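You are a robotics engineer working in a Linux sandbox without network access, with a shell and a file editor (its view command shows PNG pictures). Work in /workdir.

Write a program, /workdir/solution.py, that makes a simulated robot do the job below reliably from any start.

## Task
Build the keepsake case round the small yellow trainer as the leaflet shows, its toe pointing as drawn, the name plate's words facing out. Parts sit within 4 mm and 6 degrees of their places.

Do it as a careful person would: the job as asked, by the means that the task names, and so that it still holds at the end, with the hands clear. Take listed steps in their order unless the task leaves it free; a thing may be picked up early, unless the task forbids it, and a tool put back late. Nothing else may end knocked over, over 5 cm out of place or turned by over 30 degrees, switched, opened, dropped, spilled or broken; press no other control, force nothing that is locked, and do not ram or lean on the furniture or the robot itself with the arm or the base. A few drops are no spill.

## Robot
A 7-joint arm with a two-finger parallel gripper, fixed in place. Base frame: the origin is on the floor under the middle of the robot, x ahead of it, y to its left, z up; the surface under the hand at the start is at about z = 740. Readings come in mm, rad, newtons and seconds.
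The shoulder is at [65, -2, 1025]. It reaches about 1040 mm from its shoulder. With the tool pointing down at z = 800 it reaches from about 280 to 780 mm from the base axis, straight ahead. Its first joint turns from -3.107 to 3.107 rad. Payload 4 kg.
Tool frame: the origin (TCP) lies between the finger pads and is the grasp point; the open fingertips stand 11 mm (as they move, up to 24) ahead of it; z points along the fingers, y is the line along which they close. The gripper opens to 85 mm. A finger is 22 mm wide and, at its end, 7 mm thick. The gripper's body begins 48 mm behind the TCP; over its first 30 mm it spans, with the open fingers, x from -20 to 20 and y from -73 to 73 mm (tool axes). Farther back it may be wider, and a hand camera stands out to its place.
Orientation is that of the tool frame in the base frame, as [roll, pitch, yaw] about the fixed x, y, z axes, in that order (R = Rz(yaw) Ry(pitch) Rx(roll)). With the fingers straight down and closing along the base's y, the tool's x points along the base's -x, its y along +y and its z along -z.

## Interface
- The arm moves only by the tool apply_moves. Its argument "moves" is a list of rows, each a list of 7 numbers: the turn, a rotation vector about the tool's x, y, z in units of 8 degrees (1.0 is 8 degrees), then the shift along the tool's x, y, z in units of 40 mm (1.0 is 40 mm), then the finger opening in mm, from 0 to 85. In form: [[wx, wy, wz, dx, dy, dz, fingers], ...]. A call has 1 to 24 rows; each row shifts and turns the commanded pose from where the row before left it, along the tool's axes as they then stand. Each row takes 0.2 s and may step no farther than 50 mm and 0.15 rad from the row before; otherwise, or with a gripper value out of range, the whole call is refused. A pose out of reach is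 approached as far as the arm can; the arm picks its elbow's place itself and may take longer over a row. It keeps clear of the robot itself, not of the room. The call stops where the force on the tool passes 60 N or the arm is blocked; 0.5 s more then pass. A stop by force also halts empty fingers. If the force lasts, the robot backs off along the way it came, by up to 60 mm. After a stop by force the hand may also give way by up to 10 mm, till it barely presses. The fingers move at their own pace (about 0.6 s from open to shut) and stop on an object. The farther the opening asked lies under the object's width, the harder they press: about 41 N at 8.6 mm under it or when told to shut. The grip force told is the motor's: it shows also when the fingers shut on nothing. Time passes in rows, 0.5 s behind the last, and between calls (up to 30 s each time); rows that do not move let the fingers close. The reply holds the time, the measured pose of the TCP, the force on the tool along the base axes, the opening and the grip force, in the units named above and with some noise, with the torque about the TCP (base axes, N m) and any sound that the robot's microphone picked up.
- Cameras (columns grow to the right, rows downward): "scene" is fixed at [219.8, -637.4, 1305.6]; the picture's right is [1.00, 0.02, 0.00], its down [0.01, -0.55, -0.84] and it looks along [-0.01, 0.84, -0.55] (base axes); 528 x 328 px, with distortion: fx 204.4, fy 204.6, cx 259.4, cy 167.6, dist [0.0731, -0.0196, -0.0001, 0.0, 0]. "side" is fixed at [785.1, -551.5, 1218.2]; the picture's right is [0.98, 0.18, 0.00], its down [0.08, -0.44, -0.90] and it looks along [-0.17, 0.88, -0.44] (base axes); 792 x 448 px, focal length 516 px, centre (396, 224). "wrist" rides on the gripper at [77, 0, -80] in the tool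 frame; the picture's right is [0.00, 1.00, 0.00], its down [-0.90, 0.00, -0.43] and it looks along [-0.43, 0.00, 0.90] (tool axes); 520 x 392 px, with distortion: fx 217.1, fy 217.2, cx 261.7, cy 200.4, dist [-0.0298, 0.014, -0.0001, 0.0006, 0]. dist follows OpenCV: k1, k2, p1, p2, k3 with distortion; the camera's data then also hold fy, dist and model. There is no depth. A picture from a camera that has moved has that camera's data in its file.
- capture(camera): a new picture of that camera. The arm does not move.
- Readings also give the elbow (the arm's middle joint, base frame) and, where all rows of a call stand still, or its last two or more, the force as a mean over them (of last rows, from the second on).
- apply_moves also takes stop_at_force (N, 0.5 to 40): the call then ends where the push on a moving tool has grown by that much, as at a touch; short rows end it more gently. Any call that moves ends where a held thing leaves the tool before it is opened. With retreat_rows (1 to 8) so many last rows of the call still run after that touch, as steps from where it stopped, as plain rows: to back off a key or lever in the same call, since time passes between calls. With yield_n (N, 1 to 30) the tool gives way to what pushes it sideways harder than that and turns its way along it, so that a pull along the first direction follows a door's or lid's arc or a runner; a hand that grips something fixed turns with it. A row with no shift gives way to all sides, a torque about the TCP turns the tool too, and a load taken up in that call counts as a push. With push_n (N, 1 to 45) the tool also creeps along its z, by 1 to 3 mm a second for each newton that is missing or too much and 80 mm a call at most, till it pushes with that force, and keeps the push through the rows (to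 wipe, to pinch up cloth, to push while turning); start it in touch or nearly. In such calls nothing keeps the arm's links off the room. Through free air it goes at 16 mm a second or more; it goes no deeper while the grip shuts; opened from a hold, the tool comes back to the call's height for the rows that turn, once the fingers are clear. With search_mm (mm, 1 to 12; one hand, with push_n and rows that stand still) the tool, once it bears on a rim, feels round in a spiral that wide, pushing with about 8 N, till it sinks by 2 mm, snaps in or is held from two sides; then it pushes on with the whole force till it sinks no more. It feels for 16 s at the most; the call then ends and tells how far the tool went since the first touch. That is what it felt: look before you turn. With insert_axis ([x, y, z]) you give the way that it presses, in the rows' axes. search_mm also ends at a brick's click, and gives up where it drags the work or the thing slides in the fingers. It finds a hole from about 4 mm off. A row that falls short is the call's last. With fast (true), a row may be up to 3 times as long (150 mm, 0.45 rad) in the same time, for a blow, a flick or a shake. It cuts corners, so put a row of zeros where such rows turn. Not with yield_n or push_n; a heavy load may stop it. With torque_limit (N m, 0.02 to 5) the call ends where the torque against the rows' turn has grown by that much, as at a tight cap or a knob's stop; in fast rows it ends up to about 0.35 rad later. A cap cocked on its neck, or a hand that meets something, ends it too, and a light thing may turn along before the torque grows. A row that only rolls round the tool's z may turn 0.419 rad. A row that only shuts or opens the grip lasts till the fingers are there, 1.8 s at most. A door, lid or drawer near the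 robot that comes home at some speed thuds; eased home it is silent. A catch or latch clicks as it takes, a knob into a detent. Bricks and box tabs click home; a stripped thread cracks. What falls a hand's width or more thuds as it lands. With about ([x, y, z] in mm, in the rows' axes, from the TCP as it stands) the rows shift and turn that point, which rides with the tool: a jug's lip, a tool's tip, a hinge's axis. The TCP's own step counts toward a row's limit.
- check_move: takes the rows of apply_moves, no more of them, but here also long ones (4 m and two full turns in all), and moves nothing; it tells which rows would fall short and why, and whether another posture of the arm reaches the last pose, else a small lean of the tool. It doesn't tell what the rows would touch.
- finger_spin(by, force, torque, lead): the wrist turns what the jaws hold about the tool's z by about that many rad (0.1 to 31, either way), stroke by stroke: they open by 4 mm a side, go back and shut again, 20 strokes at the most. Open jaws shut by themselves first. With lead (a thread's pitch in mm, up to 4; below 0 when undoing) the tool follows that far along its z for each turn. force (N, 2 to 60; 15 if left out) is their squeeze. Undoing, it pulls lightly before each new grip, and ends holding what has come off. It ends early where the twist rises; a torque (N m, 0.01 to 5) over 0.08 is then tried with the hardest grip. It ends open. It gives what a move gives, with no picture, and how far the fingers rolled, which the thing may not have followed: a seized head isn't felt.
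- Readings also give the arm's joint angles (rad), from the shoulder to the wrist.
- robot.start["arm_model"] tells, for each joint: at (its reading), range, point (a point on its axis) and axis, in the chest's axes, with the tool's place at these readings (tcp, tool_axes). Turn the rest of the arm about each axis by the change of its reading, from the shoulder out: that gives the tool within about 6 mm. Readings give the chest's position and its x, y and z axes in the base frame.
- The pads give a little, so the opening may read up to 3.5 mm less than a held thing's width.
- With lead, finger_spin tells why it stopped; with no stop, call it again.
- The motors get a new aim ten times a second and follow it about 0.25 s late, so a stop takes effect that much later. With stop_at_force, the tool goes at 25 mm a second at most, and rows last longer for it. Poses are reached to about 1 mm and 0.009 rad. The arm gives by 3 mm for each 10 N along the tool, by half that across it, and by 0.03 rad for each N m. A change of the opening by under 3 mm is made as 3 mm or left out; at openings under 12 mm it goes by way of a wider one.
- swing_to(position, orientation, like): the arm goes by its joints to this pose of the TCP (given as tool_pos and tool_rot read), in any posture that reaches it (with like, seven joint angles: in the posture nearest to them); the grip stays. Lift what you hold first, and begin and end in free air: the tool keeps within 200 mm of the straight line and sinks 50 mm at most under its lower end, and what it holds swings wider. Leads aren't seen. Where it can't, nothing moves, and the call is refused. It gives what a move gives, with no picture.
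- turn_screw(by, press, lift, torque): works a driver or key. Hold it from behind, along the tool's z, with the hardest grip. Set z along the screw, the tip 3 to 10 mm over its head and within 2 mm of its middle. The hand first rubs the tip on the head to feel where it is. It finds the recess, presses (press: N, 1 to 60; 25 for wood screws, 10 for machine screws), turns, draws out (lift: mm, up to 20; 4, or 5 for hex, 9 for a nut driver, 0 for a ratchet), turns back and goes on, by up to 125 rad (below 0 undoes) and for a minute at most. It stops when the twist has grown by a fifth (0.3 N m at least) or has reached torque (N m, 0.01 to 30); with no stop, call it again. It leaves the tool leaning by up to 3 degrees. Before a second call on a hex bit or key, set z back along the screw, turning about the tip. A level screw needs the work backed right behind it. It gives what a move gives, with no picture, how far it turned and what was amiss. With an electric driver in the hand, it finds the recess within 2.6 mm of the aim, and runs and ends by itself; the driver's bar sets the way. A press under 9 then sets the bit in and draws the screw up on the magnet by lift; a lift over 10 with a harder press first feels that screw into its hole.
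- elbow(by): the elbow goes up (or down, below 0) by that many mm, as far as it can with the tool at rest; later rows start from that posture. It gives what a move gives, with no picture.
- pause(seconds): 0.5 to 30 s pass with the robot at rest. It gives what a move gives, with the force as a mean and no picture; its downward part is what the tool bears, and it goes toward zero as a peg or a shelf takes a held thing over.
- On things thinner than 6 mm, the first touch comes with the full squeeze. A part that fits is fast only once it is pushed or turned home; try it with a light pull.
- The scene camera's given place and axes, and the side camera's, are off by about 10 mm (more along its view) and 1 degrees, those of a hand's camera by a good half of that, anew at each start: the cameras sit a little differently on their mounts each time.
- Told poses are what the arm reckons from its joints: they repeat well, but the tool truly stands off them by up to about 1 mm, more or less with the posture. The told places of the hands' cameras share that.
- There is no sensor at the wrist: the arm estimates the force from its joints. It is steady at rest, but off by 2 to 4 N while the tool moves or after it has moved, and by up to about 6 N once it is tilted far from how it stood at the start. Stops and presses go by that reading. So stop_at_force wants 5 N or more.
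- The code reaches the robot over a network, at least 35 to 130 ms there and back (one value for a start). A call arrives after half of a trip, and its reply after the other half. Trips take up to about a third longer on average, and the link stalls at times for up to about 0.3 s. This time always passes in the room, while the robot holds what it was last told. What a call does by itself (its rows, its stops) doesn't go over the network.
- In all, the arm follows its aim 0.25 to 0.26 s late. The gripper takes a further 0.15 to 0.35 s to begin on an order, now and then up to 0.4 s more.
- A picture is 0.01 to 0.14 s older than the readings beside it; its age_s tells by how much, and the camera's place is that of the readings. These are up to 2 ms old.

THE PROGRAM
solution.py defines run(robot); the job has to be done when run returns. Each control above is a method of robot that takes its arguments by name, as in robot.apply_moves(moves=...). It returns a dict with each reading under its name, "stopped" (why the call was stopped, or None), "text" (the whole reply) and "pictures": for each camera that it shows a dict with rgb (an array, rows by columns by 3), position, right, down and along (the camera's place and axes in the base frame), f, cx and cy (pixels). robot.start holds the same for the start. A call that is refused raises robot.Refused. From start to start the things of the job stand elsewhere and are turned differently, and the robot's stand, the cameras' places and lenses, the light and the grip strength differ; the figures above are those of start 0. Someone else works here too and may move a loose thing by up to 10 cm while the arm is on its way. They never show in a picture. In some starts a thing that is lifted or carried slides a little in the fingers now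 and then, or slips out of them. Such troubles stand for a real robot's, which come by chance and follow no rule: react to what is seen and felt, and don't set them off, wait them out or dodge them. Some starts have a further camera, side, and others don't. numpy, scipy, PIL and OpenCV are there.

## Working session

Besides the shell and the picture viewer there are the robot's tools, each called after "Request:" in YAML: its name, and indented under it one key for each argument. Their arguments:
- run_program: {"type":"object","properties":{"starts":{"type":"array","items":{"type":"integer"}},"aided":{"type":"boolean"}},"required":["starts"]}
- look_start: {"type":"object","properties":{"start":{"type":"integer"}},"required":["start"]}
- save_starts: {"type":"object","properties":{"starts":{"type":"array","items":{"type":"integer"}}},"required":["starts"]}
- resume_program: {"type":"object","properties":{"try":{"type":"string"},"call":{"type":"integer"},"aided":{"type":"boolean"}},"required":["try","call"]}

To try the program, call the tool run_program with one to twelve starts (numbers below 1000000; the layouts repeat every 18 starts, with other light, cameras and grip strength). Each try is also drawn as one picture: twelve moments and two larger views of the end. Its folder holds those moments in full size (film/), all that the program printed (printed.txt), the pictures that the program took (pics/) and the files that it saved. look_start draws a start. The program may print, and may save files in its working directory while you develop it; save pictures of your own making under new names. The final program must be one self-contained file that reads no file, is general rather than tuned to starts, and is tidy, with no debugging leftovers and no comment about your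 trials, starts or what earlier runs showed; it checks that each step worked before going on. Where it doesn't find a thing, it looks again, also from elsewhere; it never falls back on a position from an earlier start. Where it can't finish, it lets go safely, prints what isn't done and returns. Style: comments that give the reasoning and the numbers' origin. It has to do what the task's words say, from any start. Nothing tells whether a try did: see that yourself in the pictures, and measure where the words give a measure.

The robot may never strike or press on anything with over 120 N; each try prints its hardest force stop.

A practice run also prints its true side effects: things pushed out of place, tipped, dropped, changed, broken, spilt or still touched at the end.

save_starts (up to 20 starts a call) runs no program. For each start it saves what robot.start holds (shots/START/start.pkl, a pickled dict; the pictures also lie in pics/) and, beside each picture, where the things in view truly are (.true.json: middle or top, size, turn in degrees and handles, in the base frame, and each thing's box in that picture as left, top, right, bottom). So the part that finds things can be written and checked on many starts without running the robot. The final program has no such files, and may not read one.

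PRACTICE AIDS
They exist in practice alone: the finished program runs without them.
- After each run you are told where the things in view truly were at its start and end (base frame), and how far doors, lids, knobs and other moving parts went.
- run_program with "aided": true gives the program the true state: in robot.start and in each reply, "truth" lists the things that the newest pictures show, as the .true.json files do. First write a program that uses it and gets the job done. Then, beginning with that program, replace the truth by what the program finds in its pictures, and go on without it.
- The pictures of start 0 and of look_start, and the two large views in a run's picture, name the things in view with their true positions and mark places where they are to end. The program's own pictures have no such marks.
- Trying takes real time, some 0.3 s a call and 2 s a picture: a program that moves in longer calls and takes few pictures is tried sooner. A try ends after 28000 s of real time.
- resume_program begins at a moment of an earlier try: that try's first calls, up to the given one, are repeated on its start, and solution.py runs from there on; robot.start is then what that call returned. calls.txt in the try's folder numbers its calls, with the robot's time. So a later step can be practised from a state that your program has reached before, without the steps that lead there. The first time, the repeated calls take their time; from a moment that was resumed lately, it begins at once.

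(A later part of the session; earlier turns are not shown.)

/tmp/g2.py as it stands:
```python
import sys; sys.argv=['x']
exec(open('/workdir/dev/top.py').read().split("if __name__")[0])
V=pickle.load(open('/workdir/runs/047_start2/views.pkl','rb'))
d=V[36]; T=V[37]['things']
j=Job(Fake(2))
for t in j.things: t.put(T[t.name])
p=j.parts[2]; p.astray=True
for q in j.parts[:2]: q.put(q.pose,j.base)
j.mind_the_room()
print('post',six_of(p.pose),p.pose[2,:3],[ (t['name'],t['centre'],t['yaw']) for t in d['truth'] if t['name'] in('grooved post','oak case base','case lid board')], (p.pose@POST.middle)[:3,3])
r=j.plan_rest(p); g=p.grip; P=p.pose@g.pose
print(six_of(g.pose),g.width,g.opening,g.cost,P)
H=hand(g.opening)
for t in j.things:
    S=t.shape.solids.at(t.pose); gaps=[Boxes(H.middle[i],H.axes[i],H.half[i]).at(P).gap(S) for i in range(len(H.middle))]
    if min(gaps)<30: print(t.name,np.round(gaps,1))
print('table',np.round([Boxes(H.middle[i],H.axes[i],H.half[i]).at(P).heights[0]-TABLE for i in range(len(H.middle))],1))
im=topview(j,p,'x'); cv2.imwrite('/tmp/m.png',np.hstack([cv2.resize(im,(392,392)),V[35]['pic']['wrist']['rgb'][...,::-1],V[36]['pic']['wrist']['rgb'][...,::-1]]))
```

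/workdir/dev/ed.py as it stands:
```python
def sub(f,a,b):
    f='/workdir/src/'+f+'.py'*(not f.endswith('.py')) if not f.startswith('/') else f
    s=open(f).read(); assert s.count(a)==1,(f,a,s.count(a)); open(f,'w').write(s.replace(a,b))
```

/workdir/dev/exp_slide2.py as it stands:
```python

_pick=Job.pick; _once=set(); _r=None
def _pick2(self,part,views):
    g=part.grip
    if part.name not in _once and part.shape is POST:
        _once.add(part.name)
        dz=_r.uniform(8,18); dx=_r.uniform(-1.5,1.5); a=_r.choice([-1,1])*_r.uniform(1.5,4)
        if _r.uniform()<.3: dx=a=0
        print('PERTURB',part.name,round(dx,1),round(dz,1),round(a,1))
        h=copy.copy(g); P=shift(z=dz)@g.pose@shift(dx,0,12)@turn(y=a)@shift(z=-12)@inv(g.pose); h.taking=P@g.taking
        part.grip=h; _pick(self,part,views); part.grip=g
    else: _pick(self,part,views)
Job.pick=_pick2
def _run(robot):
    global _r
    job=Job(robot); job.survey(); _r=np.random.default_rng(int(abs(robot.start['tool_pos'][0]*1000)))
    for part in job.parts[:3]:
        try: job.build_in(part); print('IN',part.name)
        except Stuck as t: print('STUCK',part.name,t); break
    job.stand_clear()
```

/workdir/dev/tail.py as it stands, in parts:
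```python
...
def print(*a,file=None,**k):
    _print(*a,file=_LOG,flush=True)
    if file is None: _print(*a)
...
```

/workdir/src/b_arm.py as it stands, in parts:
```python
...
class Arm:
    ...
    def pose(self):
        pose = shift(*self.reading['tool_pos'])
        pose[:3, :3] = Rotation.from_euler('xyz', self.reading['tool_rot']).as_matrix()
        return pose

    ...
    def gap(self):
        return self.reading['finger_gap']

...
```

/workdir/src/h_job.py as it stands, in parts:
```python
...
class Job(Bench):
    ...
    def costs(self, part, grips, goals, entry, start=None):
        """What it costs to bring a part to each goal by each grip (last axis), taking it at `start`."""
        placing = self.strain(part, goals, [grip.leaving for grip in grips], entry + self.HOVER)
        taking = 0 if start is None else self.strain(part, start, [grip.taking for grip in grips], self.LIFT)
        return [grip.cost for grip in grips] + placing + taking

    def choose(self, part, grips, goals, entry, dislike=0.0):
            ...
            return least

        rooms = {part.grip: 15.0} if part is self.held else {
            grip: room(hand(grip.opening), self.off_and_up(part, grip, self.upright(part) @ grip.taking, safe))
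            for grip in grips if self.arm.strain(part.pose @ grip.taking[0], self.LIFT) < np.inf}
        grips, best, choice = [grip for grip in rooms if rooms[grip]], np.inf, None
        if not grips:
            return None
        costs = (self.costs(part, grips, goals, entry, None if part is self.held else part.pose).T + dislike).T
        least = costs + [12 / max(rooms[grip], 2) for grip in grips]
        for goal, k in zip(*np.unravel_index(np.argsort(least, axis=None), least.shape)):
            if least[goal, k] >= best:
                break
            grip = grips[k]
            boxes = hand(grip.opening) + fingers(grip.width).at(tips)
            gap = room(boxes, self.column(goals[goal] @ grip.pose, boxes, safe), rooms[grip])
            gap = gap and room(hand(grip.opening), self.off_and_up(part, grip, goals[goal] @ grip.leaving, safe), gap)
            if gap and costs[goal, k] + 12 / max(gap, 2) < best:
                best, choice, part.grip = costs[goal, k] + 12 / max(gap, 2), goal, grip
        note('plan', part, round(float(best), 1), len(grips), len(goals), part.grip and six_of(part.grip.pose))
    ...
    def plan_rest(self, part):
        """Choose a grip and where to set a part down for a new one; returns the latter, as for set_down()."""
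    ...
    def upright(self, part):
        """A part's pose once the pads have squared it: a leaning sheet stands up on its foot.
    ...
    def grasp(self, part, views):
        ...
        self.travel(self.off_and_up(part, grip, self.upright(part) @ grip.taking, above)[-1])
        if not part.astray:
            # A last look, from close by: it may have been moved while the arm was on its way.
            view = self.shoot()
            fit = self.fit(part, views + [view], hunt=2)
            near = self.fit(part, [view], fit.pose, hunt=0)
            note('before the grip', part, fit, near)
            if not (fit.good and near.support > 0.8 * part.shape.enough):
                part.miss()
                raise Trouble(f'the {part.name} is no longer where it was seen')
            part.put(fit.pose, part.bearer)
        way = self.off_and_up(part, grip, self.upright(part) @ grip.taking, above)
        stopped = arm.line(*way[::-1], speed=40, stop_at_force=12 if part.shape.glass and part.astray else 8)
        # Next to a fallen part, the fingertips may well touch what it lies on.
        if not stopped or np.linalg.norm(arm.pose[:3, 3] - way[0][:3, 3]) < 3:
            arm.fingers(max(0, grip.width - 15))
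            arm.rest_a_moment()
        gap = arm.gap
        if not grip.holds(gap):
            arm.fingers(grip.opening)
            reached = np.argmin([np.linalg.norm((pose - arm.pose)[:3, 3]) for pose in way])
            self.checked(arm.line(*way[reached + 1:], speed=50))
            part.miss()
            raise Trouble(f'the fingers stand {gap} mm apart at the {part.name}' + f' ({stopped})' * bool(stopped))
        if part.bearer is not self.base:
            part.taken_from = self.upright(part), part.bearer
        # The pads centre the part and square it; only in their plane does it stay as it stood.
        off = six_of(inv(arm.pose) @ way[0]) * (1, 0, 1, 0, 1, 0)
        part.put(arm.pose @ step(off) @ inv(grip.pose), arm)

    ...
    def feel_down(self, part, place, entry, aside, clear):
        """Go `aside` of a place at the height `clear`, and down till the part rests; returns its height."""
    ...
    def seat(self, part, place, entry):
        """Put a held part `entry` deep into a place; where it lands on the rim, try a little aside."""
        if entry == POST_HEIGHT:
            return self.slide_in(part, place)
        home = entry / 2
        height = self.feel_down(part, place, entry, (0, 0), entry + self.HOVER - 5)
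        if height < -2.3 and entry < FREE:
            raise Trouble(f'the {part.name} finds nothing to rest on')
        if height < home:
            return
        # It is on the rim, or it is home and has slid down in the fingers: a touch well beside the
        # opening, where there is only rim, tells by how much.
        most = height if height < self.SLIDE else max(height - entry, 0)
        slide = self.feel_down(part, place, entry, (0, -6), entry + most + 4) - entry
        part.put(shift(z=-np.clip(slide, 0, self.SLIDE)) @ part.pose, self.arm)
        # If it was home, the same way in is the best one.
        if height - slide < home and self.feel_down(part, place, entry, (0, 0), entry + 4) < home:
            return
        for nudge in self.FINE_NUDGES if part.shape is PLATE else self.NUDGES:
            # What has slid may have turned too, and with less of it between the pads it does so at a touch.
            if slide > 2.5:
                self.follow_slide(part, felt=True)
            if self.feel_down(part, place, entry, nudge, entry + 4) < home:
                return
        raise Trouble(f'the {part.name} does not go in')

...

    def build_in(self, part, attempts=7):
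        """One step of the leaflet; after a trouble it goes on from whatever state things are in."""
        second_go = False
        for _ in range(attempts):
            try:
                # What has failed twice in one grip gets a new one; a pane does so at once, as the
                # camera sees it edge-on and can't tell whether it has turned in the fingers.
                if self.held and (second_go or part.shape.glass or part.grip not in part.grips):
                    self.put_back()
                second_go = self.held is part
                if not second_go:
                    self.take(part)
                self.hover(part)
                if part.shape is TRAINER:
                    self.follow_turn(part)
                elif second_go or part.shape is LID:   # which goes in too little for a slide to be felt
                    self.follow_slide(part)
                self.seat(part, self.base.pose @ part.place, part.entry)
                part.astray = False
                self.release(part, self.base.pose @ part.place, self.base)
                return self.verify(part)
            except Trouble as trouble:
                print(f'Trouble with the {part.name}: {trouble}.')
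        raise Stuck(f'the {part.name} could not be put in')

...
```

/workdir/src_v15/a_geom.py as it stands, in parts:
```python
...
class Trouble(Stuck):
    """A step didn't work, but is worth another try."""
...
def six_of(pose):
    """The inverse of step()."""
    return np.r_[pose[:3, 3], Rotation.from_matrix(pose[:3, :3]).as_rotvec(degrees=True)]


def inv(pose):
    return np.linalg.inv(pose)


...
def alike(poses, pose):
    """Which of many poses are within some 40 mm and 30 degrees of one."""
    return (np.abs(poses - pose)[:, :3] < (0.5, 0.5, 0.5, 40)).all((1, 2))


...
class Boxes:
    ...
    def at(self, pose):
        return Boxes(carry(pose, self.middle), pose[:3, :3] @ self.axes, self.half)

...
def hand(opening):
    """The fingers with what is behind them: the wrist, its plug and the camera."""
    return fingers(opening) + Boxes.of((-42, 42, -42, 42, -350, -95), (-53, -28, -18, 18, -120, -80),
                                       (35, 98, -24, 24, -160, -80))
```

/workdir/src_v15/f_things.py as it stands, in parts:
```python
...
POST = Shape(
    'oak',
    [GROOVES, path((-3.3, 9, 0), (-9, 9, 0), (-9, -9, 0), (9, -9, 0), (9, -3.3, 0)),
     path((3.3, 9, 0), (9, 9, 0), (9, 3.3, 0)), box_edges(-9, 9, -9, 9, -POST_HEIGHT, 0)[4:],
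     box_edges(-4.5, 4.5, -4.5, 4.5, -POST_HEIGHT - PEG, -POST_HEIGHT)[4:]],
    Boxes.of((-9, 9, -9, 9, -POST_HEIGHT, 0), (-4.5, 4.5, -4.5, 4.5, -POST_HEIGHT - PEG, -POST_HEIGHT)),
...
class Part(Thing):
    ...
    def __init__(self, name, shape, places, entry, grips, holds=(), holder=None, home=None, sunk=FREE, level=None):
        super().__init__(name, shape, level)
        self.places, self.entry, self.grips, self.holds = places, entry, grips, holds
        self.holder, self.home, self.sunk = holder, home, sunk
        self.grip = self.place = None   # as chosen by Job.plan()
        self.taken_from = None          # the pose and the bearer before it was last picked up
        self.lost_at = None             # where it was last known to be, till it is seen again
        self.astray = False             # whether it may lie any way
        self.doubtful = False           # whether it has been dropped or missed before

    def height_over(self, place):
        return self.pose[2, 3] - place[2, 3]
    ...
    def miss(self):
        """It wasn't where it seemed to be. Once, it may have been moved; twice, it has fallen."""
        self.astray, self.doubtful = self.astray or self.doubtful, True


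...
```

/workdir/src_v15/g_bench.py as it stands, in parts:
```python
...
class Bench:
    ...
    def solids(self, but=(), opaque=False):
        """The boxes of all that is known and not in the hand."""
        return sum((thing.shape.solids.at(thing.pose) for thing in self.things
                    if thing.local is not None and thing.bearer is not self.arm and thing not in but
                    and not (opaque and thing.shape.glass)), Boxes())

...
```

View /tmp/m.png

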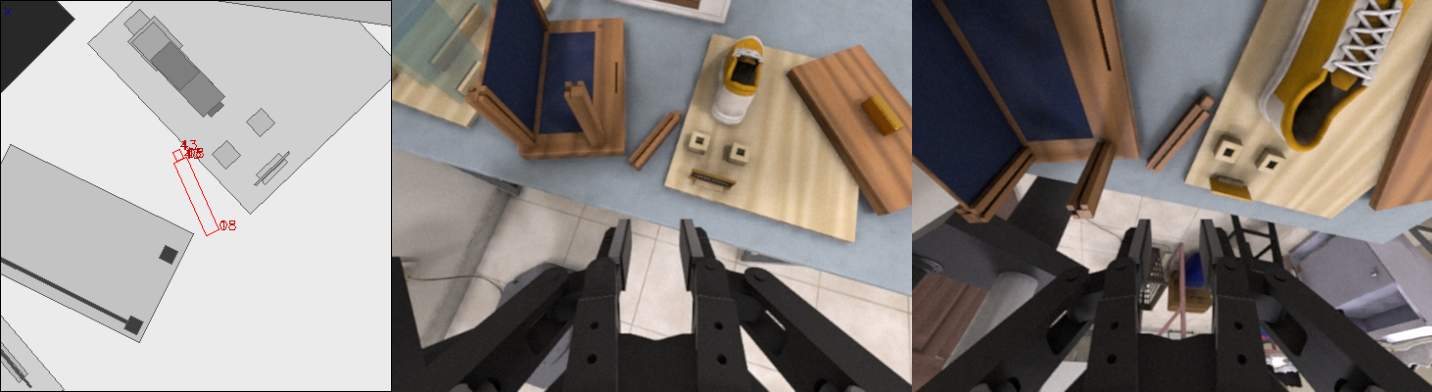

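```bash
cd /workdir && python3 - <<'E'
exec(open('/workdir/dev/ed.py').read())
sub('f_things','''        self.doubtful = False           # whether it has been dropped or missed before
''','''        self.doubtful = False           # whether it has been dropped or missed before
        self.balked = []                # the grips (poses of the tool) that were blocked where it now lies
''')
sub('h_job','''None if part is self.held else part.pose).T + dislike).T
''','''None if part is self.held else part.pose).T + dislike).T
        # Where the hand was blocked once it will be so again; 10 is about what setting a part down once more costs.
        costs += sum(10 * alike(part.pose @ [grip.taking[0] for grip in grips], pose) for pose in part.balked)
''')
sub('h_job','''            part.miss()
            raise Trouble(f'the fingers stand''','''            if stopped and part.astray:
                part.balked.append(way[0])
            part.miss()
            raise Trouble(f'the fingers stand''')
sub('h_job','''        if part.bearer is not self.base:
            part.taken_from = self.upright(part), part.bearer
''','''        part.balked.clear()
        if part.bearer is not self.base:
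            part.taken_from = self.upright(part), part.bearer
''')
sub('h_job','''        # opening, where there is only rim, tells by how much.
        most = height if height < self.SLIDE else max(height - entry, 0)
        slide = self.feel_down(part, place, entry, (0, -6), entry + most + 4) - entry
''','''        # opening, where there is only rim, tells by how much. A post may have turned between the pads,
        # so only across them is it sure to be beside.
        most = height if height < self.SLIDE else max(height - entry, 0)
        beside = 6 * (inv(place) @ self.arm.aim)[:2, 1] if part.shape is POST else (0, -6)
        slide = self.feel_down(part, place, entry, beside, entry + most + 4) - entry
''')
sub('h_job','attempts=7','attempts=12')
E
cat > /tmp/g3.py <<'E'
exec(open('/tmp/g2.py').read().split("r=j.plan_rest")[0])
import time
for n in range(3):
    t=time.time(); r=j.plan_rest(p); g=p.grip; P=p.pose@g.pose; print(six_of(g.pose),round(g.cost,1),'gap',hand(g.opening).at(P).gap(j.solids([p])),'rest',six_of(r[0]),r[0][2,:3],time.time()-t); p.balked.append(P)
E
python3 /tmp/g3.py; grep -n "def seat" -A32 src/h_job.py; cat dev/slides.py
```

```text
post [569.83 139.11 749.    18.76 -88.57  18.76] [ 1. -0.  0.] [('oak case base', [556.0, 314.0, 750.0], 64.0), ('grooved post', [541.0, 195.0, 804.0], 64.0), ('grooved post', [622.0, 162.0, 749.0], 113.0), ('case lid board', [795.0, 97.0, 752.0], -46.0)] [616.45 159.79 749.  ]
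[ 25.01   0.    -1.01 163.14  -0.   -76.07] 4.8 gap 0.8782527950548468 rest [515.11 254.63 875.49   0.     0.   -56.2 ] [0. 0. 1.] 31.106372356414795
[  21.48   -4.61  -18.13 -131.5    13.94  110.34] 6.3 gap 2.258520564616973 rest [567.65 128.27 855.     0.     0.   -66.43] [0. 0. 1.] 25.170353174209595
[  22.27   -4.78  -66.85 -150.02   15.9    86.62] 7.3 gap 2.191112714711486 rest [567.65 128.27 855.     0.     0.   -66.43] [0. 0. 1.] 23.739152431488037
409:    def seat(self, part, place, entry):
410-        """Put a held part `entry` deep into a place; where it lands on the rim, try a little aside."""
411-        if entry == POST_HEIGHT:
412-            return self.slide_in(part, place)
413-        home = entry / 2
414-        height = self.feel_down(part, place, entry, (0, 0), entry + self.HOVER - 5)
415-        if height < -2.3 and entry < FREE:
416-            raise Trouble(f'the {part.name} finds nothing to rest on')
417-        if height < home:
418-            return
419-        # It is on the rim, or it is home and has slid down in the fingers: a touch well beside the
420-        # opening, where there is only rim, tells by how much. A post may have turned between the pads,
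421-        # so only across them is it sure to be beside.
422-        most = height if height < self.SLIDE else max(height - entry, 0)
423-        beside = 6 * (inv(place) @ self.arm.aim)[:2, 1] if part.shape is POST else (0, -6)
424-        slide = self.feel_down(part, place, entry, beside, entry + most + 4) - entry
425-        part.put(shift(z=-np.clip(slide, 0, self.SLIDE)) @ part.pose, self.arm)
426-        # If it was home, the same way in is the best one.
427-        if height - slide < home and self.feel_down(part, place, entry, (0, 0), entry + 4) < home:
428-            return
429-        for nudge in self.FINE_NUDGES if part.shape is PLATE else self.NUDGES:
430-            # What has slid may have turned too, and with less of it between the pads it does so at a touch.
431-            if slide > 2.5:
432-                self.follow_slide(part, felt=True)
433-            if self.feel_down(part, place, entry, nudge, entry + 4) < home:
434-                return
435-        raise Trouble(f'the {part.name} does not go in')
436-
437-    def release(self, part, pose, bearer):
438-        """Let go of a part that rests at `pose`, and rise clear of it."""
439-        arm, grip = self.arm, part.grip
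440-        part.put(pose, bearer)
441-        arm.fingers(grip.width + 12)
exec(open('/workdir/dev/vw.py').read())
for run in sys.argv[1:]:
    run=os.path.basename(run); V=views(run); g=None
    for k,t,r in lines(run):
        if t not in('gripped','hover'): continue
        name=V[k].d['held'][0]; e=terr(V[k],name,V[k].d['things'][name])
        if t=='gripped': g=e; continue
        d=e-g
        if np.abs(d[:3]).max()>1.9 or abs(d[3])>1.5 or abs(d[4])>1: print(run,k,name,'change',d.round(1),'|',re.search(r'\[.*?\]',r)[0])
```

```bash
cd /workdir && ls -d runs/*/ | sed 's/_start.*//' | sort | uniq -c | tr '\n' ' '; echo; timeout 200 python3 dev/slides.py $(for r in runs/02[2348]_* runs/034_*; do [ -f $r/views.pkl ] && echo $r; done) 2>&1 | cut -c1-150 | tail -60; grep -h "slipped:" -B1 runs/02[2348]_*/log.txt runs/034_*/log.txt | grep -v '^--' | cut -c1-110 | head -50
```

```text
      1 runs/002       1 runs/003       1 runs/004       1 runs/005       1 runs/006       1 runs/007       1 runs/008       6 runs/009       1 runs/010       1 runs/011       1 runs/012      12 runs/013      12 runs/014      12 runs/015      12 runs/016       6 runs/017       8 runs/018       1 runs/019       6 runs/020       4 runs/021      12 runs/022      12 runs/023      12 runs/024       8 runs/025       1 runs/026       8 runs/027       4 runs/028       1 runs/029       1 runs/030       1 runs/031       1 runs/032       1 runs/033      12 runs/034       2 runs/035       1 runs/036       1 runs/037      12 runs/038       8 runs/039       1 runs/040       1 runs/042       6 runs/043       4 runs/044       3 runs/045      10 runs/046       6 runs/047 
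022_start49 11 back wall change [-0.7  0.2 -4.3 -0.1  0. ] | [-0.5 0.2 -4.8 yaw -0.2 tilt 0]
022_start49 33 left pane change [-0.4  0.  -7.7 -0.2  0. ] | [-1.0 -0.0 -6.9 yaw -0.1 tilt 0]
022_start49 38 right pane change [ 0.4  0.  -8.3 -0.   0. ] | [0.1 0.3 -8.0 yaw -0.0 tilt 0]
022_start49 43 long pane change [  0.9  -0.3 -11.9  -0.    0. ] | [0.7 -0.1 -11.9 yaw 0.0 tilt 0]
022_start49 58 lid change [-0.7  0.3  0.7  0.4 -4. ] | [0.1 0.4 -0.0 yaw 0.1 tilt 0]
022_start52 53 lid change [-0.   0.2  0.2  0.3 -2. ] | [-1.2 -0.3 1.3 yaw 0.5 tilt 1]
022_start53 11 back wall change [ 0.   0.  -5.6 -0.1  0. ] | [-0.3 0.2 -5.9 yaw -0.3 tilt 0]
022_start53 16 left post change [ 0.1 -1.1 -3.1  0.4  1. ] | [-0.2 -0.4 -3.5 yaw 0.5 tilt 1]
022_start53 42 long pane change [-0.5 -0.3 -4.3  0.8  0. ] | [0.3 0.4 -4.1 yaw 0.4 tilt 0]
022_start53 53 lid change [ 0.6  0.  -5.5  0.8  0. ] | [0.6 -0.0 -5.5 yaw 0.5 tilt 0]
022_start53 54 lid change [ 0.6  0.1 -4.2 -0.1  0. ] | [0.6 -0.0 -4.2 yaw -0.5 tilt 0]
022_start54 24 right post change [ 0.   0.4 -1.9 -0.7  0. ] | [0.1 0.8 -1.7 yaw -0.6 tilt 0]
022_start54 39 left pane change [ 1.3  0.1 -3.6 -0.2  4. ] | [1.6 0.4 -3.4 yaw -0.0 tilt 4]
022_start54 40 left pane change [ 2.9  0.  -5.3 -0.4 10. ] | [3.2 0.2 -5.1 yaw -0.2 tilt 10]
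022_start58 30 trainer change [-0.1 -1.   0.6  0.3  3. ] | [-0.2 -1.0 0.3 yaw 0.0 tilt 3]
022_start59 32 left pane change [ 0.3 -0.5 -4.1 -0.8  0. ] | [0.1 0.4 -4.1 yaw -0.3 tilt 0]
022_start59 47 name plate change [ 1.5 -1.5 -3.7 -0.6  0. ] | [0.8 -1.5 -3.7 yaw -0.3 tilt 0]
022_start59 53 lid change [-0.3  0.4 -0.4 -0.6 -4. ] | [0.6 -0.9 -0.2 yaw -0.3 tilt 0]
023_start50 11 back wall change [  0.8  -0.  -10.9   0.3   0. ] | [-0.0 0.4 -11.4 yaw 0.2 tilt 0]
023_start50 53 lid change [-0.7 -0.5 -4.3 -0.5 -1. ] | [-0.3 0.6 -4.0 yaw -0.1 tilt 1]
023_start54 11 back wall change [ 0.6  0.6 -6.7  0.5  0. ] | [0.6 0.2 -7.3 yaw 0.3 tilt 0]
023_start54 60 lid change [-0.   0.   0.2  0.4 -4. ] | [-1.8 0.0 0.3 yaw 0.0 tilt 0]
023_start55 21 right post change [ 1.2 -1.5 -2.5 -0.8  0. ] | [0.8 -0.3 -2.5 yaw 0.2 tilt 0]
023_start55 27 trainer change [-0.5  3.5 -1.   2.3  1. ] | [0.4 3.9 -1.8 yaw 3.1 tilt 1]
023_start55 59 lid change [ 0.3  0.5 -2.3 -0.5  1. ] | [0.9 0.8 -2.3 yaw -0.2 tilt 1]
023_start64 57 name plate change [ 0.6  2.3 -0.   0.2  0. ] | [0.6 1.7 0.2 yaw 0.2 tilt 0]
023_start64 63 lid change [ 0.5 -0.  -0.2 -0.4 -2. ] | [-0.6 0.6 -0.1 yaw 0.1 tilt 1]
023_start65 21 right post change [ 0.  -2.2 -0.6  0.   0. ] | [0.7 -1.4 -0.4 yaw -0.8 tilt 0]
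023_start65 63 lid change [-0.5  1.1 -0.8  0.2 -4. ] | [-1.2 0.2 -0.2 yaw 0.3 tilt 0]
023_start66 53 lid change [ 0.3 -0.6 -0.5  0.1 -4. ] | [0.2 0.7 -0.9 yaw -0.1 tilt 0]
023_start67 57 lid change [ 0.5 -1.   0.1  0.1 -4. ] | [0.1 -0.7 -0.6 yaw -0.0 tilt 0]
034_start100 11 back wall change [ -0.4   0.7 -14.2   0.1   0. ] | [-0.7 0.1 -14.5 yaw -0.2 tilt 0]
034_start100 24 right post change [-0.3  0.6 -3.4  0.   0. ] | [-0.1 0.4 -3.4 yaw 0.1 tilt 0]
034_start100 30 trainer change [-0.2 -2.3 -0.8 -3.9  1. ] | [0.1 -3.5 -1.3 yaw -3.8 tilt 1]
034_start100 57 lid change [-0.4 -1.1  0.3  0.2 -2. ] | [-0.7 -0.3 0.8 yaw 0.2 tilt 1]
034_start101 54 lid change [-0.7  0.3 -0.4  0.3 -4. ] | [-0.7 0.2 -0.3 yaw 0.1 tilt 0]
034_start102 30 right post change [-1.9  0.6 -2.8 -1.1  0. ] | [-0.9 0.1 -3.5 yaw -0.2 tilt 0]
034_start102 67 lid change [ 0.5 -0.4 -4.6  0.1 -4. ] | [0.1 0.0 -4.8 yaw -0.3 tilt 0]
034_start103 58 lid change [-0.2 -0.2  0.5 -0.2 -4. ] | [-0.5 -0.4 0.3 yaw -0.0 tilt 0]
034_start104 21 right post change [ 0.9 -2.5 -0.2 -0.2  0. ] | [0.5 -1.5 -0.5 yaw 0.3 tilt 0]
034_start105 11 back wall change [-0.8 -0.4 -3.   0.1  0. ] | [-0.7 -0.3 -4.4 yaw -0.1 tilt 0]
034_start105 47 right pane change [ 0.6  0.3 -7.5 -0.5  0. ] | [0.2 0.3 -7.2 yaw -0.1 tilt 0]
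034_start106 11 back wall change [-0.1  1.1 -5.1  0.5  0. ] | [-0.0 0.5 -5.5 yaw 0.3 tilt 0]
034_start106 39 right post change [-0.9  0.2 -2.   0.3  0. ] | [-0.2 0.4 -2.5 yaw 0.4 tilt 0]
034_start106 64 long pane change [ -1.3   0.4 -28.8   0.    0. ] | [-0.8 0.1 -28.9 yaw -0.3 tilt 0]
034_start106 76 lid change [ 0.3 -0.6 -9.8 -0.6 -3. ] | [-1.0 -0.0 -8.9 yaw -0.4 tilt 0]
034_start108 57 lid change [ 0.1 -0.2 -0.4  0.4 -3. ] | [-0.6 -0.5 -0.3 yaw 0.3 tilt 1]
   [swing_to] 113.0 stopped=the held thing left the tool; the commanded pose is now the measured one sound=Non
 113.0 v10 slipped: back wall [ 449.87  353.42 1018.15    0.27   -0.08   48.13] [246.32 567.11 867.65   0.    
   [swing_to] 829.3 stopped=the held thing left the tool; the commanded pose is now the measured one sound=Non
 829.3 v62 slipped: lid [747.22 218.15 942.99   2.14   0.54  30.71] [822.61  72.62 782.41   2.9    0.68  42.13
   [swing_to] 347.5 stopped=the held thing left the tool; the commanded pose is now the measured one sound=Non
 347.5 v31 slipped: left pane [ 421.08  310.51 1001.54   -0.09   -0.01   18.62] [368.1  371.98 848.54   0.    
   [apply_moves] 467.2 stopped=stopped in row 4: the held thing left the tool; the commanded pose is now the m
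 467.2 v44 slipped: long pane [418.5  479.63 924.32  -0.13  -0.21  55.92] [417.7  478.95 849.12   0.     0.   
   [apply_moves] 572.4 stopped=stopped in row 1: the held thing left the tool; the commanded pose is now the m
 572.4 v53 slipped: name plate [688.36  12.05 810.75   0.04   0.09 -45.9 ] [687.98  12.03 779.15   0.     0.  
   [swing_to] 197.3 stopped=the held thing left the tool; the commanded pose is now the measured one sound=Non
 197.3 v18 slipped: left post [ 677.77  212.51 1016.3     0.12   -0.26  -65.96] [686.77  67.06 867.09   0.    
   [apply_moves] 874.0 stopped=stopped in row 5: the held thing left the tool; the commanded pose is now the m
 874.0 v70 slipped: name plate [680.89   7.02 860.79   0.08  -0.12 -35.8 ] [680.53   7.03 779.09   0.     0.  
   [swing_to] 482.9 stopped=the held thing left the tool; the commanded pose is now the measured one sound=Non
 482.9 v45 slipped: long pane [ 513.7   416.59 1004.45   -0.27   -0.25   29.34] [405.38 553.83 849.05   0.    
   [swing_to] 166.3 stopped=the held thing left the tool; the commanded pose is now the measured one sound=Non
 166.3 v15 slipped: left post [ 472.3   187.72 1018.18   -0.03   -0.2    36.9 ] [594.49 128.19 867.98   0.    
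   [apply_moves] 166.8 stopped=stopped in row 10: the held thing left the tool; the commanded pose is now the 
 166.8 v15 slipped: left post [ 481.68  155.4  1007.76    0.09   -0.04  -44.9 ] [481.49 155.41 868.06   0.    
   [apply_moves] 732.9 stopped=stopped in row 7: the held thing left the tool; the commanded pose is now the m
 732.9 v62 slipped: lid [689.9   58.78 813.57  -0.25  -0.24  59.7 ] [689.65  57.78 785.27  -0.4   -0.19  59.45
   [swing_to] 170.5 stopped=the held thing left the tool; the commanded pose is now the measured one sound=Non
 170.5 v15 slipped: left post [ 508.11  358.54 1016.88   -0.03   -0.16 -100.13] [634.52  83.29 867.98   0.    
   [apply_moves] 746.0 stopped=stopped in row 5: the held thing left the tool; the commanded pose is now the m
 746.0 v60 slipped: long pane [362.32 472.22 930.25  -0.03  -0.15  54.49] [362.26 472.41 849.05   0.     0.   
   [apply_moves] 104.8 stopped=stopped in row 5: the held thing left the tool; the commanded pose is now the m
 104.8 v10 slipped: back wall [228.77 447.7  951.32  -0.04  -0.15  48.41] [229.1  447.62 867.92   0.     0.   
   [apply_moves] 103.3 stopped=stopped in row 5: the held thing left the tool; the commanded pose is now the m
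 103.3 v10 slipped: back wall [354.19 510.9  953.68   0.25   0.    58.21] [354.52 510.85 867.88   0.     0.   
   [swing_to] 312.6 stopped=the held thing left the tool; the commanded pose is now the measured one sound=Non
 312.6 v27 slipped: left post [ 592.11  425.45 1018.16   -0.07    0.04 -113.44] [687.06  67.18 867.47   0.    
```

```bash
cd /workdir && sed -i 's/if _r.uniform()<.3: dx=a=0/_r.uniform()/' dev/exp_slide2.py && cat src/[a-z]_*.py dev/tail.py dev/exp_slide2.py > solution.py && python3 -m py_compile solution.py
```

```text
(no output)
```

Request:
run_program:
  starts: [9,5,51,6]
  aided: true

```text
start 9: the program ran to its end; ended at 314 s after 137 calls; force stops 0; side effects: none; picture: runs/048_start9/film.png
truly, at the start (base frame, mm): oak case base middle [434.0, 272.0, 750.0], turned -132.0 degrees; case back wall middle [231.0, 480.0, 809.0], turned 42.0 degrees; grooved post middle [539.0, 14.0, 809.0], turned -38.0 degrees; grooved post middle [586.0, -22.0, 809.0], turned -38.0 degrees; small yellow trainer middle [643.0, 98.0, 785.0], turned 52.0 degrees; short pane middle [271.0, 331.0, 799.0], turned 42.0 degrees; short pane middle [375.0, 424.0, 799.0], turned 42.0 degrees; long pane middle [276.0, 430.0, 799.0], turned 42.0 degrees; name plate middle [530.0, -46.0, 764.0], turned -38.0 degrees; oak case lid middle [777.0, -58.0, 767.0], turned -33.0 degrees; case lid board middle [668.0, 10.0, 752.0], turned -38.0 degrees; leaflet middle [701.0, 394.0, 873.0], turned -44.0 degrees
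truly, at the end (base frame, mm): oak case base middle [434.0, 273.0, 750.0], turned -132.0 degrees; case back wall middle [479.0, 232.0, 804.0], turned -132.0 degrees; grooved post middle [480.0, 383.0, 804.0], turned -132.0 degrees; grooved post middle [329.0, 215.0, 804.0], turned -42.0 degrees; small yellow trainer middle [643.0, 98.0, 785.0], turned 52.0 degrees; short pane middle [271.0, 331.0, 799.0], turned 42.0 degrees; short pane middle [375.0, 424.0, 799.0], turned 42.0 degrees; long pane middle [276.0, 430.0, 799.0], turned 42.0 degrees; name plate middle [530.0, -46.0, 764.0], turned -38.0 degrees; oak case lid middle [777.0, -58.0, 767.0], turned -33.0 degrees; pane rack middle [277.0, 428.0, 753.0], turned -48.0 degrees; leaflet middle [701.0, 394.0, 873.0], turned -44.0 degrees; case lid board middle [668.0, 10.0, 752.0], turned -38.0 degrees
IN back wall
PERTURB left post 0.3 15.2 1.7
IN left post
PERTURB right post 1.2 15.7 -3.0
IN right post
cpu 40

start 5: the program ran to its end; ended at 316 s after 137 calls; force stops 0; side effects: none; picture: runs/048_start5/film.png
truly, at the start (base frame, mm): oak case base middle [474.0, 343.0, 750.0], turned 147.0 degrees; case back wall middle [258.0, 625.0, 809.0], turned 50.0 degrees; grooved post middle [608.0, 188.0, 809.0], turned -42.0 degrees; grooved post middle [652.0, 148.0, 809.0], turned -42.0 degrees; small yellow trainer middle [718.0, 263.0, 785.0], turned 48.0 degrees; short pane middle [318.0, 482.0, 799.0], turned 50.0 degrees; short pane middle [408.0, 589.0, 799.0], turned 50.0 degrees; long pane middle [310.0, 581.0, 799.0], turned 50.0 degrees; name plate middle [594.0, 129.0, 764.0], turned -42.0 degrees; oak case lid middle [806.0, 49.0, 767.0], turned -100.0 degrees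; case lid board middle [736.0, 173.0, 752.0], turned -42.0 degrees
truly, at the end (base frame, mm): oak case base middle [475.0, 343.0, 750.0], turned 147.0 degrees; case back wall middle [442.0, 292.0, 804.0], turned 147.0 degrees; grooved post middle [591.0, 316.0, 804.0], turned 148.0 degrees; grooved post middle [401.0, 438.0, 804.0], turned -123.0 degrees; small yellow trainer middle [718.0, 263.0, 785.0], turned 48.0 degrees; short pane middle [318.0, 482.0, 799.0], turned 50.0 degrees; short pane middle [408.0, 589.0, 799.0], turned 50.0 degrees; long pane middle [310.0, 581.0, 799.0], turned 50.0 degrees; name plate middle [594.0, 129.0, 764.0], turned -42.0 degrees; oak case lid middle [806.0, 49.0, 767.0], turned -100.0 degrees; pane rack middle [311.0, 580.0, 753.0], turned -40.0 degrees; case lid board middle [736.0, 173.0, 752.0], turned -42.0 degrees; leaflet middle [707.0, 617.0, 873.0], turned -41.0 degrees
IN back wall
PERTURB left post 0.0 9.1 -1.6
IN left post
PERTURB right post -0.1 11.3 3.7
IN right post
cpu 39

start 51: the program ran to its end; ended at 310 s after 136 calls; force stops 0; side effects: none; picture: runs/048_start51/film.png
truly, at the start (base frame, mm): oak case base middle [413.0, 326.0, 750.0], turned -114.0 degrees; case back wall middle [165.0, 571.0, 809.0], turned 51.0 degrees; grooved post middle [481.0, 155.0, 809.0], turned -45.0 degrees; grooved post middle [524.0, 113.0, 809.0], turned -45.0 degrees; small yellow trainer middle [595.0, 225.0, 785.0], turned 45.0 degrees; short pane middle [229.0, 430.0, 799.0], turned 51.0 degrees; short pane middle [317.0, 539.0, 799.0], turned 51.0 degrees; long pane middle [218.0, 528.0, 799.0], turned 51.0 degrees; name plate middle [465.0, 97.0, 764.0], turned -45.0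 degrees; oak case lid middle [690.0, 57.0, 767.0], turned -120.0 degrees; case lid board middle [609.0, 134.0, 752.0], turned -45.0 degrees
truly, at the end (base frame, mm): oak case base middle [414.0, 327.0, 750.0], turned -114.0 degrees; case back wall middle [469.0, 302.0, 804.0], turned -114.0 degrees; grooved post middle [424.0, 446.0, 804.0], turned -114.0 degrees; grooved post middle [332.0, 239.0, 804.0], turned -24.0 degrees; small yellow trainer middle [595.0, 225.0, 785.0], turned 45.0 degrees; short pane middle [229.0, 430.0, 799.0], turned 51.0 degrees; short pane middle [317.0, 539.0, 799.0], turned 51.0 degrees; long pane middle [218.0, 528.0, 799.0], turned 51.0 degrees; name plate middle [465.0, 97.0, 764.0], turned -45.0 degrees; oak case lid middle [690.0, 57.0, 767.0], turned -120.0 degrees; pane rack middle [220.0, 527.0, 753.0], turned -39.0 degrees; leaflet middle [639.0, 537.0, 873.0], turned -37.0 degrees; case lid board middle [609.0, 134.0, 752.0], turned -45.0 degrees
IN back wall
PERTURB left post 1.1 14.9 -1.6
IN left post
PERTURB right post 0.8 12.2 -1.8
IN right post
cpu 40

start 6: the program ran to its end; ended at 549 s after 222 calls; force stops 0; side effects: none; picture: runs/048_start6/film.png
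truly, at the start (base frame, mm): oak case base middle [563.0, 262.0, 750.0], turned 55.0 degrees; case back wall middle [317.0, 520.0, 809.0], turned 45.0 degrees; grooved post middle [632.0, 79.0, 809.0], turned -45.0 degrees; grooved post middle [674.0, 37.0, 809.0], turned -45.0 degrees; small yellow trainer middle [745.0, 149.0, 785.0], turned 45.0 degrees; short pane middle [367.0, 373.0, 799.0], turned 45.0 degrees; short pane middle [465.0, 473.0, 799.0], turned 45.0 degrees; long pane middle [366.0, 472.0, 799.0], turned 45.0 degrees; name plate middle [615.0, 20.0, 764.0], turned -45.0 degrees; oak case lid middle [837.0, -66.0, 765.0], turned 18.0 degrees
truly, at the end (base frame, mm): oak case base middle [563.0, 262.0, 750.0], turned 55.0 degrees; case back wall middle [514.0, 297.0, 804.0], turned 55.0 degrees; grooved post middle [530.0, 147.0, 804.0], turned 54.0 degrees; grooved post middle [660.0, 331.0, 804.0], turned 145.0 degrees; small yellow trainer middle [745.0, 149.0, 785.0], turned 45.0 degrees; short pane middle [367.0, 373.0, 799.0], turned 45.0 degrees; short pane middle [465.0, 473.0, 799.0], turned 45.0 degrees; long pane middle [366.0, 472.0, 799.0], turned 45.0 degrees; name plate middle [615.0, 20.0, 764.0], turned -45.0 degrees; oak case lid middle [837.0, -66.0, 765.0], turned 18.0 degrees; pane rack middle [367.0, 471.0, 753.0], turned -45.0 degrees; leaflet middle [715.0, 533.0, 873.0], turned -49.0 degrees; case lid board middle [759.0, 58.0, 752.0], turned -45.0 degrees
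IN back wall
PERTURB left post 0.3 8.6 2.6
slipped left post
Trouble with the left post: the left post slipped out of the fingers.
IN left post
PERTURB right post 0.4 15.2 2.7
slipped right post
Trouble with the right post: the right post slipped out of the fingers.
IN right post
cpu 89
```

```bash
cd /workdir; cp dev/final_046.py solution.py; for k in 9 5 51 6; do echo "=== $k"; awk '/PERTURB/{p=1} p' runs/048_start$k/log.txt | grep -E 'PERTURB|felt:|in hand|IN |Trouble|TRUTH NEW oak' | cut -c1-200 | head -40; done
```

```text
=== 9
PERTURB left post 0.3 15.2 1.7
 186.3 v14 felt: left post [0 0] 28.2 [ 0.9 -0.5  0.5]
 193.9 v14 felt: left post [6. 0.] 28.4 [-0.3  0.4  4.6]
 215.6 v15 in hand: left post [-0.   -3.64  0.57 -1.71  0.    0.  ] {sup 0.99/0.99 n119 d [ 0.4  0.1  0.5  0.2 -1.7 -0. ] ±[0.4 0.1 0.5 0.1 0.2 0.3] TRUE-EST[-0.2 0.5 -0.6 yaw -0.2 tilt 2]} believed T
 221.9 v15 felt: left post [0 0] 0.6 [-0.7  1.4  5.5]
IN left post
PERTURB right post 1.2 15.7 -3.0
 267.1 v19 felt: right post [0 0] 28.9 [ 1.6  0.7 -0.3]
 274.9 v19 felt: right post [6. 0.] 29.2 [0.7 1.1 1. ]
 296.6 v20 in hand: right post [ 0.    4.44  0.91  2.86 -0.   -0.  ] {sup 0.97/0.93 n121 d [ 1.   0.1  0.8 -0.1  2.9  0. ] ±[0.4 0.1 0.4 0.1 0.2 0.3] TRUE-EST[-0.0 -0.7 -1.0 yaw -0.0 tilt 3]} believed
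 303.2 v20 felt: right post [0 0] 0.5 [-0.3  0.7  1.4]
IN right post
=== 5
PERTURB left post 0.0 9.1 -1.6
 186.0 v14 felt: left post [0 0] 22.0 [ 0.2  1.1 -1.3]
 193.9 v14 felt: left post [-0. -6.] 22.1 [ 0.5  0.1 -1.4]
 216.1 v15 in hand: left post [ 3.58  0.    0.85  0.   -1.53 -0.  ] {sup 0.97/0.93 n119 d [-0.9 -0.1  0.8 -0.1  1.5  0. ] ±[0.4 0.1 0.5 0.1 0.2 0.3] TRUE-EST[-0.6 0.4 -1.2 yaw 0.4 tilt 1]} believed TR
 222.2 v15 felt: left post [0 0] 0.8 [ 0.6 -0.4  3.8]
IN left post
PERTURB right post -0.1 11.3 3.7
 269.2 v19 felt: right post [0 0] 24.6 [ 0.5  0.1 -0.4]
 276.9 v19 felt: right post [ 6. -0.] 25.0 [-0.7 -0.2 -2.7]
 298.1 v20 in hand: right post [-0.   -5.75  1.05 -0.24  0.   -0.  ] {sup 0.80/0.80 n114 d [ 5.3 -0.   1.   0.1 -0.2  0. ] ±[0.5 0.1 0.5 0.1 0.2 0.3] TRUE-EST[-0.1 2.1 -0.7 yaw -0.4 tilt 4]} believed 
 304.3 v20 felt: right post [0 0] 4.0 [ 0.2  0.9 -1.9]
IN right post
=== 51
PERTURB left post 1.1 14.9 -1.6
 183.4 v14 felt: left post [0 0] 28.6 [ 0.  -0.7  1.4]
 191.3 v14 felt: left post [0. 6.] 28.8 [-0.8 -1.1  5.3]
 212.6 v15 in hand: left post [0.3  0.   1.33 0.   0.13 0.  ] {sup 0.91/0.83 n118 d [ 0.6 -0.1  1.3  0.2  0.1  0.4] ±[0.4 0.1 0.4 0.1 0.2 0.3] TRUE-EST[0.6 0.6 -0.6 yaw -0.5 tilt 0]} believed TRUE-EST
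 218.7 v15 felt: left post [0 0] 1.2 [-1.5 -3.5  8.9]
IN left post
PERTURB right post 0.8 12.2 -1.8
 263.9 v19 felt: right post [0 0] 25.7 [-0.2 -2.3  3.4]
 271.2 v19 felt: right post [ 6. -0.] 25.6 [-1.1 -1.9  2.5]
 293.0 v20 in hand: right post [ 0.    3.27  1.01  2.    0.   -0.  ] {sup 0.93/0.93 n164 d [0.4 0.1 1.  0.2 2.  0.5] ±[0.4 0.1 0.4 0.1 0.2 0.3] TRUE-EST[0.1 -0.6 -1.4 yaw -0.5 tilt 2]} believed TRUE-E
 299.6 v20 felt: right post [0 0] 0.9 [-0.7 -0.1  2.5]
IN right post
=== 6
PERTURB left post 0.3 8.6 2.6
Trouble with the left post: the left post slipped out of the fingers.
 290.3 v22 felt: left post [0 0] 0.1 [-0.9 -1.8  3. ]
IN left post
PERTURB right post 0.4 15.2 2.7
 347.9 v26 felt: right post [0 0] 29.0 [-0.4 -0.6  2.2]
 355.8 v26 felt: right post [-0. -6.] 29.3 [ 0.5 -1.4  0.6]
 378.9 v27 in hand: right post [-3.96 -0.    0.88 -0.    1.65 -0.  ] {sup 0.96/0.86 n177 d [ 0.8  0.   0.8 -0.5 -1.6 -0.4] ±[0.5 0.1 0.4 0.1 0.2 0.3] TRUE-EST[-0.2 -0.3 -0.3 yaw 0.7 tilt 3]} believed 
 383.3 v27 felt: right post [0 0] 13.5 [-0.4 -3.   0.9]
 406.2 v28 in hand: right post [-3.61 -0.    0.73 -0.    2.18  0.  ] {sup 0.91/0.79 n173 d [-0.5  0.   0.6 -0.3 -2.2 -0.5] ±[0.5 0.1 0.4 0.1 0.2 0.3] TRUE-EST[0.6 0.3 -1.1 yaw 0.8 tilt 1]} believed TR
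 410.6 v28 felt: right post [0.  1.5] 14.1 [-0.2 -2.4  0.4]
Trouble with the right post: the right post slipped out of the fingers.
 536.5 v37 felt: right post [0 0] 2.9 [-1.9 -1.4  8.8]
IN right post
```

```bash
cd /workdir; awk '/PERTURB/{p=1} p' runs/048_start6/log.txt | grep -vE 'confirm|twins|review|grooves' | cut -c1-330 | head -50; awk '$2>400 && $2<430' runs/048_start6/calls.txt | tr '\n' ';'
```

```text
PERTURB left post 0.3 8.6 2.6
 153.7 v13 before the grip: left post {sup 0.87/0.80 n285 d [-0.1  0.5  0.8  0.   0.  -0.8] ±[0.1 0.  0.2 0.  0.  0.4] TRUE-EST[0.7 -0.0 -1.4 yaw 0.5 tilt 0]} {sup 0.87/0.62 n214 d [-0.3  0.3  0.2  0.   0.  -2. ] ±[0.2 0.  0.3 0.  0.  0.4] TRUE-EST[1.0 -0.3 -1.6 yaw 2.5 tilt 0]}
 158.3 v13 gripped: left post 18.0 believed TRUE-EST[-1.7 0.3 -9.9 yaw 0.6 tilt 0]
   [apply_moves] 160.2 stopped=stopped in row 7: the held thing left the tool; the commanded pose is now the measured one sound=None F=[-0.9, -2.1, -1.6] gap=4.1
 160.2 v13 slipped: left post [630.71  80.16 905.14  -0.91  -2.56 -45.6 ] [631.54  79.5  867.9    0.     0.   -45.47]
Trouble with the left post: the left post slipped out of the fingers.
 237.6 v21 sought: left post {sup 0.88/0.86 n1314 d [ 0.  -0.1 -0.  -0.1  0.1 -0.7] ±[0.  0.  0.1 0.1 0.1 0.2] TRUE-EST[0.4 0.2 -0.8 yaw -0.5 tilt 0]} 0.86 [0. 0. 1.]
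 237.6 v21 plan: left post 1.1 25 1 [  0.     0.    -9.58 180.     0.     0.  ]
 266.9 v21 gripped: left post 18.0 believed TRUE-EST[0.4 0.4 -0.8 yaw -0.5 tilt 0]
 268.8 v21 plan: left post 0.9 1 1 [  0.     0.    -9.58 180.     0.     0.  ]
 283.3 v22 hover: left post believed TRUE-EST[-0.1 -0.4 0.5 yaw -0.6 tilt 0]
 290.3 v22 felt: left post [0 0] 0.1 [-0.9 -1.8  3. ]
   TRUTH NEW grooved post [530.0, 147.0, 804.0] 54.0 0 was [530.0, 147.0, 836.0] 54.0
 301.8 v23 placed: left post {sup 0.97/0.70 n213 d [-0.8 -0.   0.   0.   0.  -0.7] ±[0.2 0.  0.3 0.  0.  0.3] TRUE-EST[0.7 -0.6 -0.5 yaw -0.0 tilt 0]} [-0.84 -0.    0.05  0.    0.   -0.7 ]
IN left post
 309.4 v24 located: right post {sup 0.81/0.80 n103 d [ 0.  -0.   0.1  0.   0.   0.1] ±[0.1 0.1 0.3 0.  0.  0.6] TRUE-EST[-0.1 0.2 -0.7 yaw -0.1 tilt 0]}
 309.4 v24 plan: right post 2.3 24 1 [  2.16   0.    -9.77 179.32  -0.   -15.69]
PERTURB right post 0.4 15.2 2.7
 318.4 v25 before the grip: right post {sup 0.90/0.76 n312 d [-0.2  0.4  0.7  0.   0.  -1.8] ±[0.1 0.  0.2 0.  0.  0.3] TRUE-EST[0.2 -0.1 -1.4 yaw 1.7 tilt 0]} {sup 0.94/0.77 n212 d [-0.   0.1  0.2  0.   0.  -0.5] ±[0.2 0.  0.3 0.  0.  0.4] TRUE-EST[0.2 -0.2 -1.7 yaw 2.2 tilt 0]}
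 323.0 v25 gripped: right post 18.0 believed TRUE-EST[-2.7 0.5 -16.5 yaw 1.8 tilt 0]
 325.0 v25 plan: right post 2.2 1 1 [  2.16   0.    -9.77 179.32  -0.   -15.69]
 327.6 v25 refused: 3 [ 0.58  0.97 -0.    0.45  0.16  1.66  1.97] [0.021, 0.899, 0.037, 0.586, -0.12, 1.745, -0.829] it found no way there; nothing moved
 343.9 v26 hover: right post believed TRUE-EST[-3.0 0.2 -16.0 yaw 0.5 tilt 3]
   [apply_moves] 347.9 stopped=stopped in row 7: the force on the tool changed by as much as was asked; the commanded pose now lies on the row's line, as far along as the tool got sound=None F=[-0.4, -0.6, 2.2] gap=18.0
 347.9 v26 felt: right post [0 0] 29.0 [-0.4 -0.6  2.2]
   [apply_moves] 355.8 stopped=stopped in row 18: the force on the tool changed by as much as was asked; the commanded pose now lies on the row's line, as far along as the tool got sound=None F=[0.5, -1.4, 0.6] gap=18.0
 355.8 v26 felt: right post [-0. -6.] 29.3 [ 0.5 -1.4  0.6]
 378.9 v27 in hand: right post [-3.96 -0.    0.88 -0.    1.65 -0.  ] {sup 0.96/0.86 n177 d [ 0.8  0.   0.8 -0.5 -1.6 -0.4] ±[0.5 0.1 0.4 0.1 0.2 0.3] TRUE-EST[-0.2 -0.3 -0.3 yaw 0.7 tilt 3]} believed TRUE-EST[64.6 120.8 33.6 yaw 0.4 tilt 3]
   [apply_moves] 383.3 stopped=stopped in row 7: the force on the tool changed by as much as was asked; the commanded pose now lies on the row's line, as far along as the tool got sound=None F=[-0.4, -3.0, 0.9] gap=18.0
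 383.3 v27 felt: right post [0 0] 13.5 [-0.4 -3.   0.9]
 406.2 v28 in hand: right post [-3.61 -0.    0.73 -0.    2.18  0.  ] {sup 0.91/0.79 n173 d [-0.5  0.   0.6 -0.3 -2.2 -0.5] ±[0.5 0.1 0.4 0.1 0.2 0.3] TRUE-EST[0.6 0.3 -1.1 yaw 0.8 tilt 1]} believed TRUE-EST[67.6 114.5 32.8 yaw 0.3 tilt 1]
   [apply_moves] 410.6 stopped=stopped in row 7: the force on the tool changed by as much as was asked; the commanded pose now lies on the row's line, as far along as the tool got sound=None F=[-0.2, -2.4, 0.4] gap=18.0
 410.6 v28 felt: right post [0.  1.5] 14.1 [-0.2 -2.4  0.4]
   [apply_moves] 412.7 stopped=stopped in row 9: the held thing left the tool; the commanded pose is now the measured one sound=None F=[0.6, -1.2, 0.0] gap=1.9
 412.7 v28 slipped: right post [658.49 329.87 973.23  -0.11  -0.01 144.68] [673.99  37.2  867.94   0.     0.   -46.7 ]
Trouble with the right post: the right post slipped out of the fingers.
   TRUTH NEW grooved post [670.0, 337.0, 813.0] 144.0 12 was [541.0, 276.0, 856.0] 145.0
 488.6 v36 sought: right post {sup 0.78/0.73 n1522 d [ 0.1  0.   0.1  0.  -0.   0.1] ±[0.  0.1 0.1 0.1 0.1 0.2] TRUE-EST[-0.6 0.3 -0.2 yaw 0.4 tilt 12]} 0.39 [0.08 0.19 0.98]
 488.6 v36 plan: right post 4.0 6 1 [   0.      6.21  -11.25  110.4  -110.4    29.58]
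 516.3 v36 gripped: right post 18.0 believed TRUE-EST[-0.7 0.3 -0.2 yaw 0.5 tilt 12]
 518.3 v36 plan: right post 3.9 1 1 [   0.      6.21  -11.25  110.4  -110.4    29.58]
 529.4 v37 hover: right post believed TRUE-EST[-0.4 0.1 -2.8 yaw 0.0 tilt 0]
 536.5 v37 felt: right post [0 0] 2.9 [-1.9 -1.4  8.8]
   TRUTH NEW grooved post [660.0, 331.0, 804.0] 145.0 0 was [660.0, 332.0, 833.0] 145.0
 549.0 v38 placed: right post {sup 0.95/0.83 n214 d [-0.3 -0.3  0.2  0.   0.   0.8] ±[0.  0.2 0.3 0.  0.  0.3] TRUE-EST[-0.2 1.3 -0.7 yaw -0.6 tilt 0]} [-0.25 -0.25  0.16  0.    0.    0.84]
IN right post
cpu 89
163 400.1 s swing_to;164 406.2 s apply_moves;165 407.4 s apply_moves;166 408.5 s pause;167 410.6 s apply_moves;168 412.7 s apply_moves;169 414.3 s apply_moves;170 423.4 s swing_to;171 424.2 s apply_moves;172 425.2 s pause;173 425.3 s capture;174 428.5 s swing_to;175 429.6 s pause;176 429.6 s capture;
```

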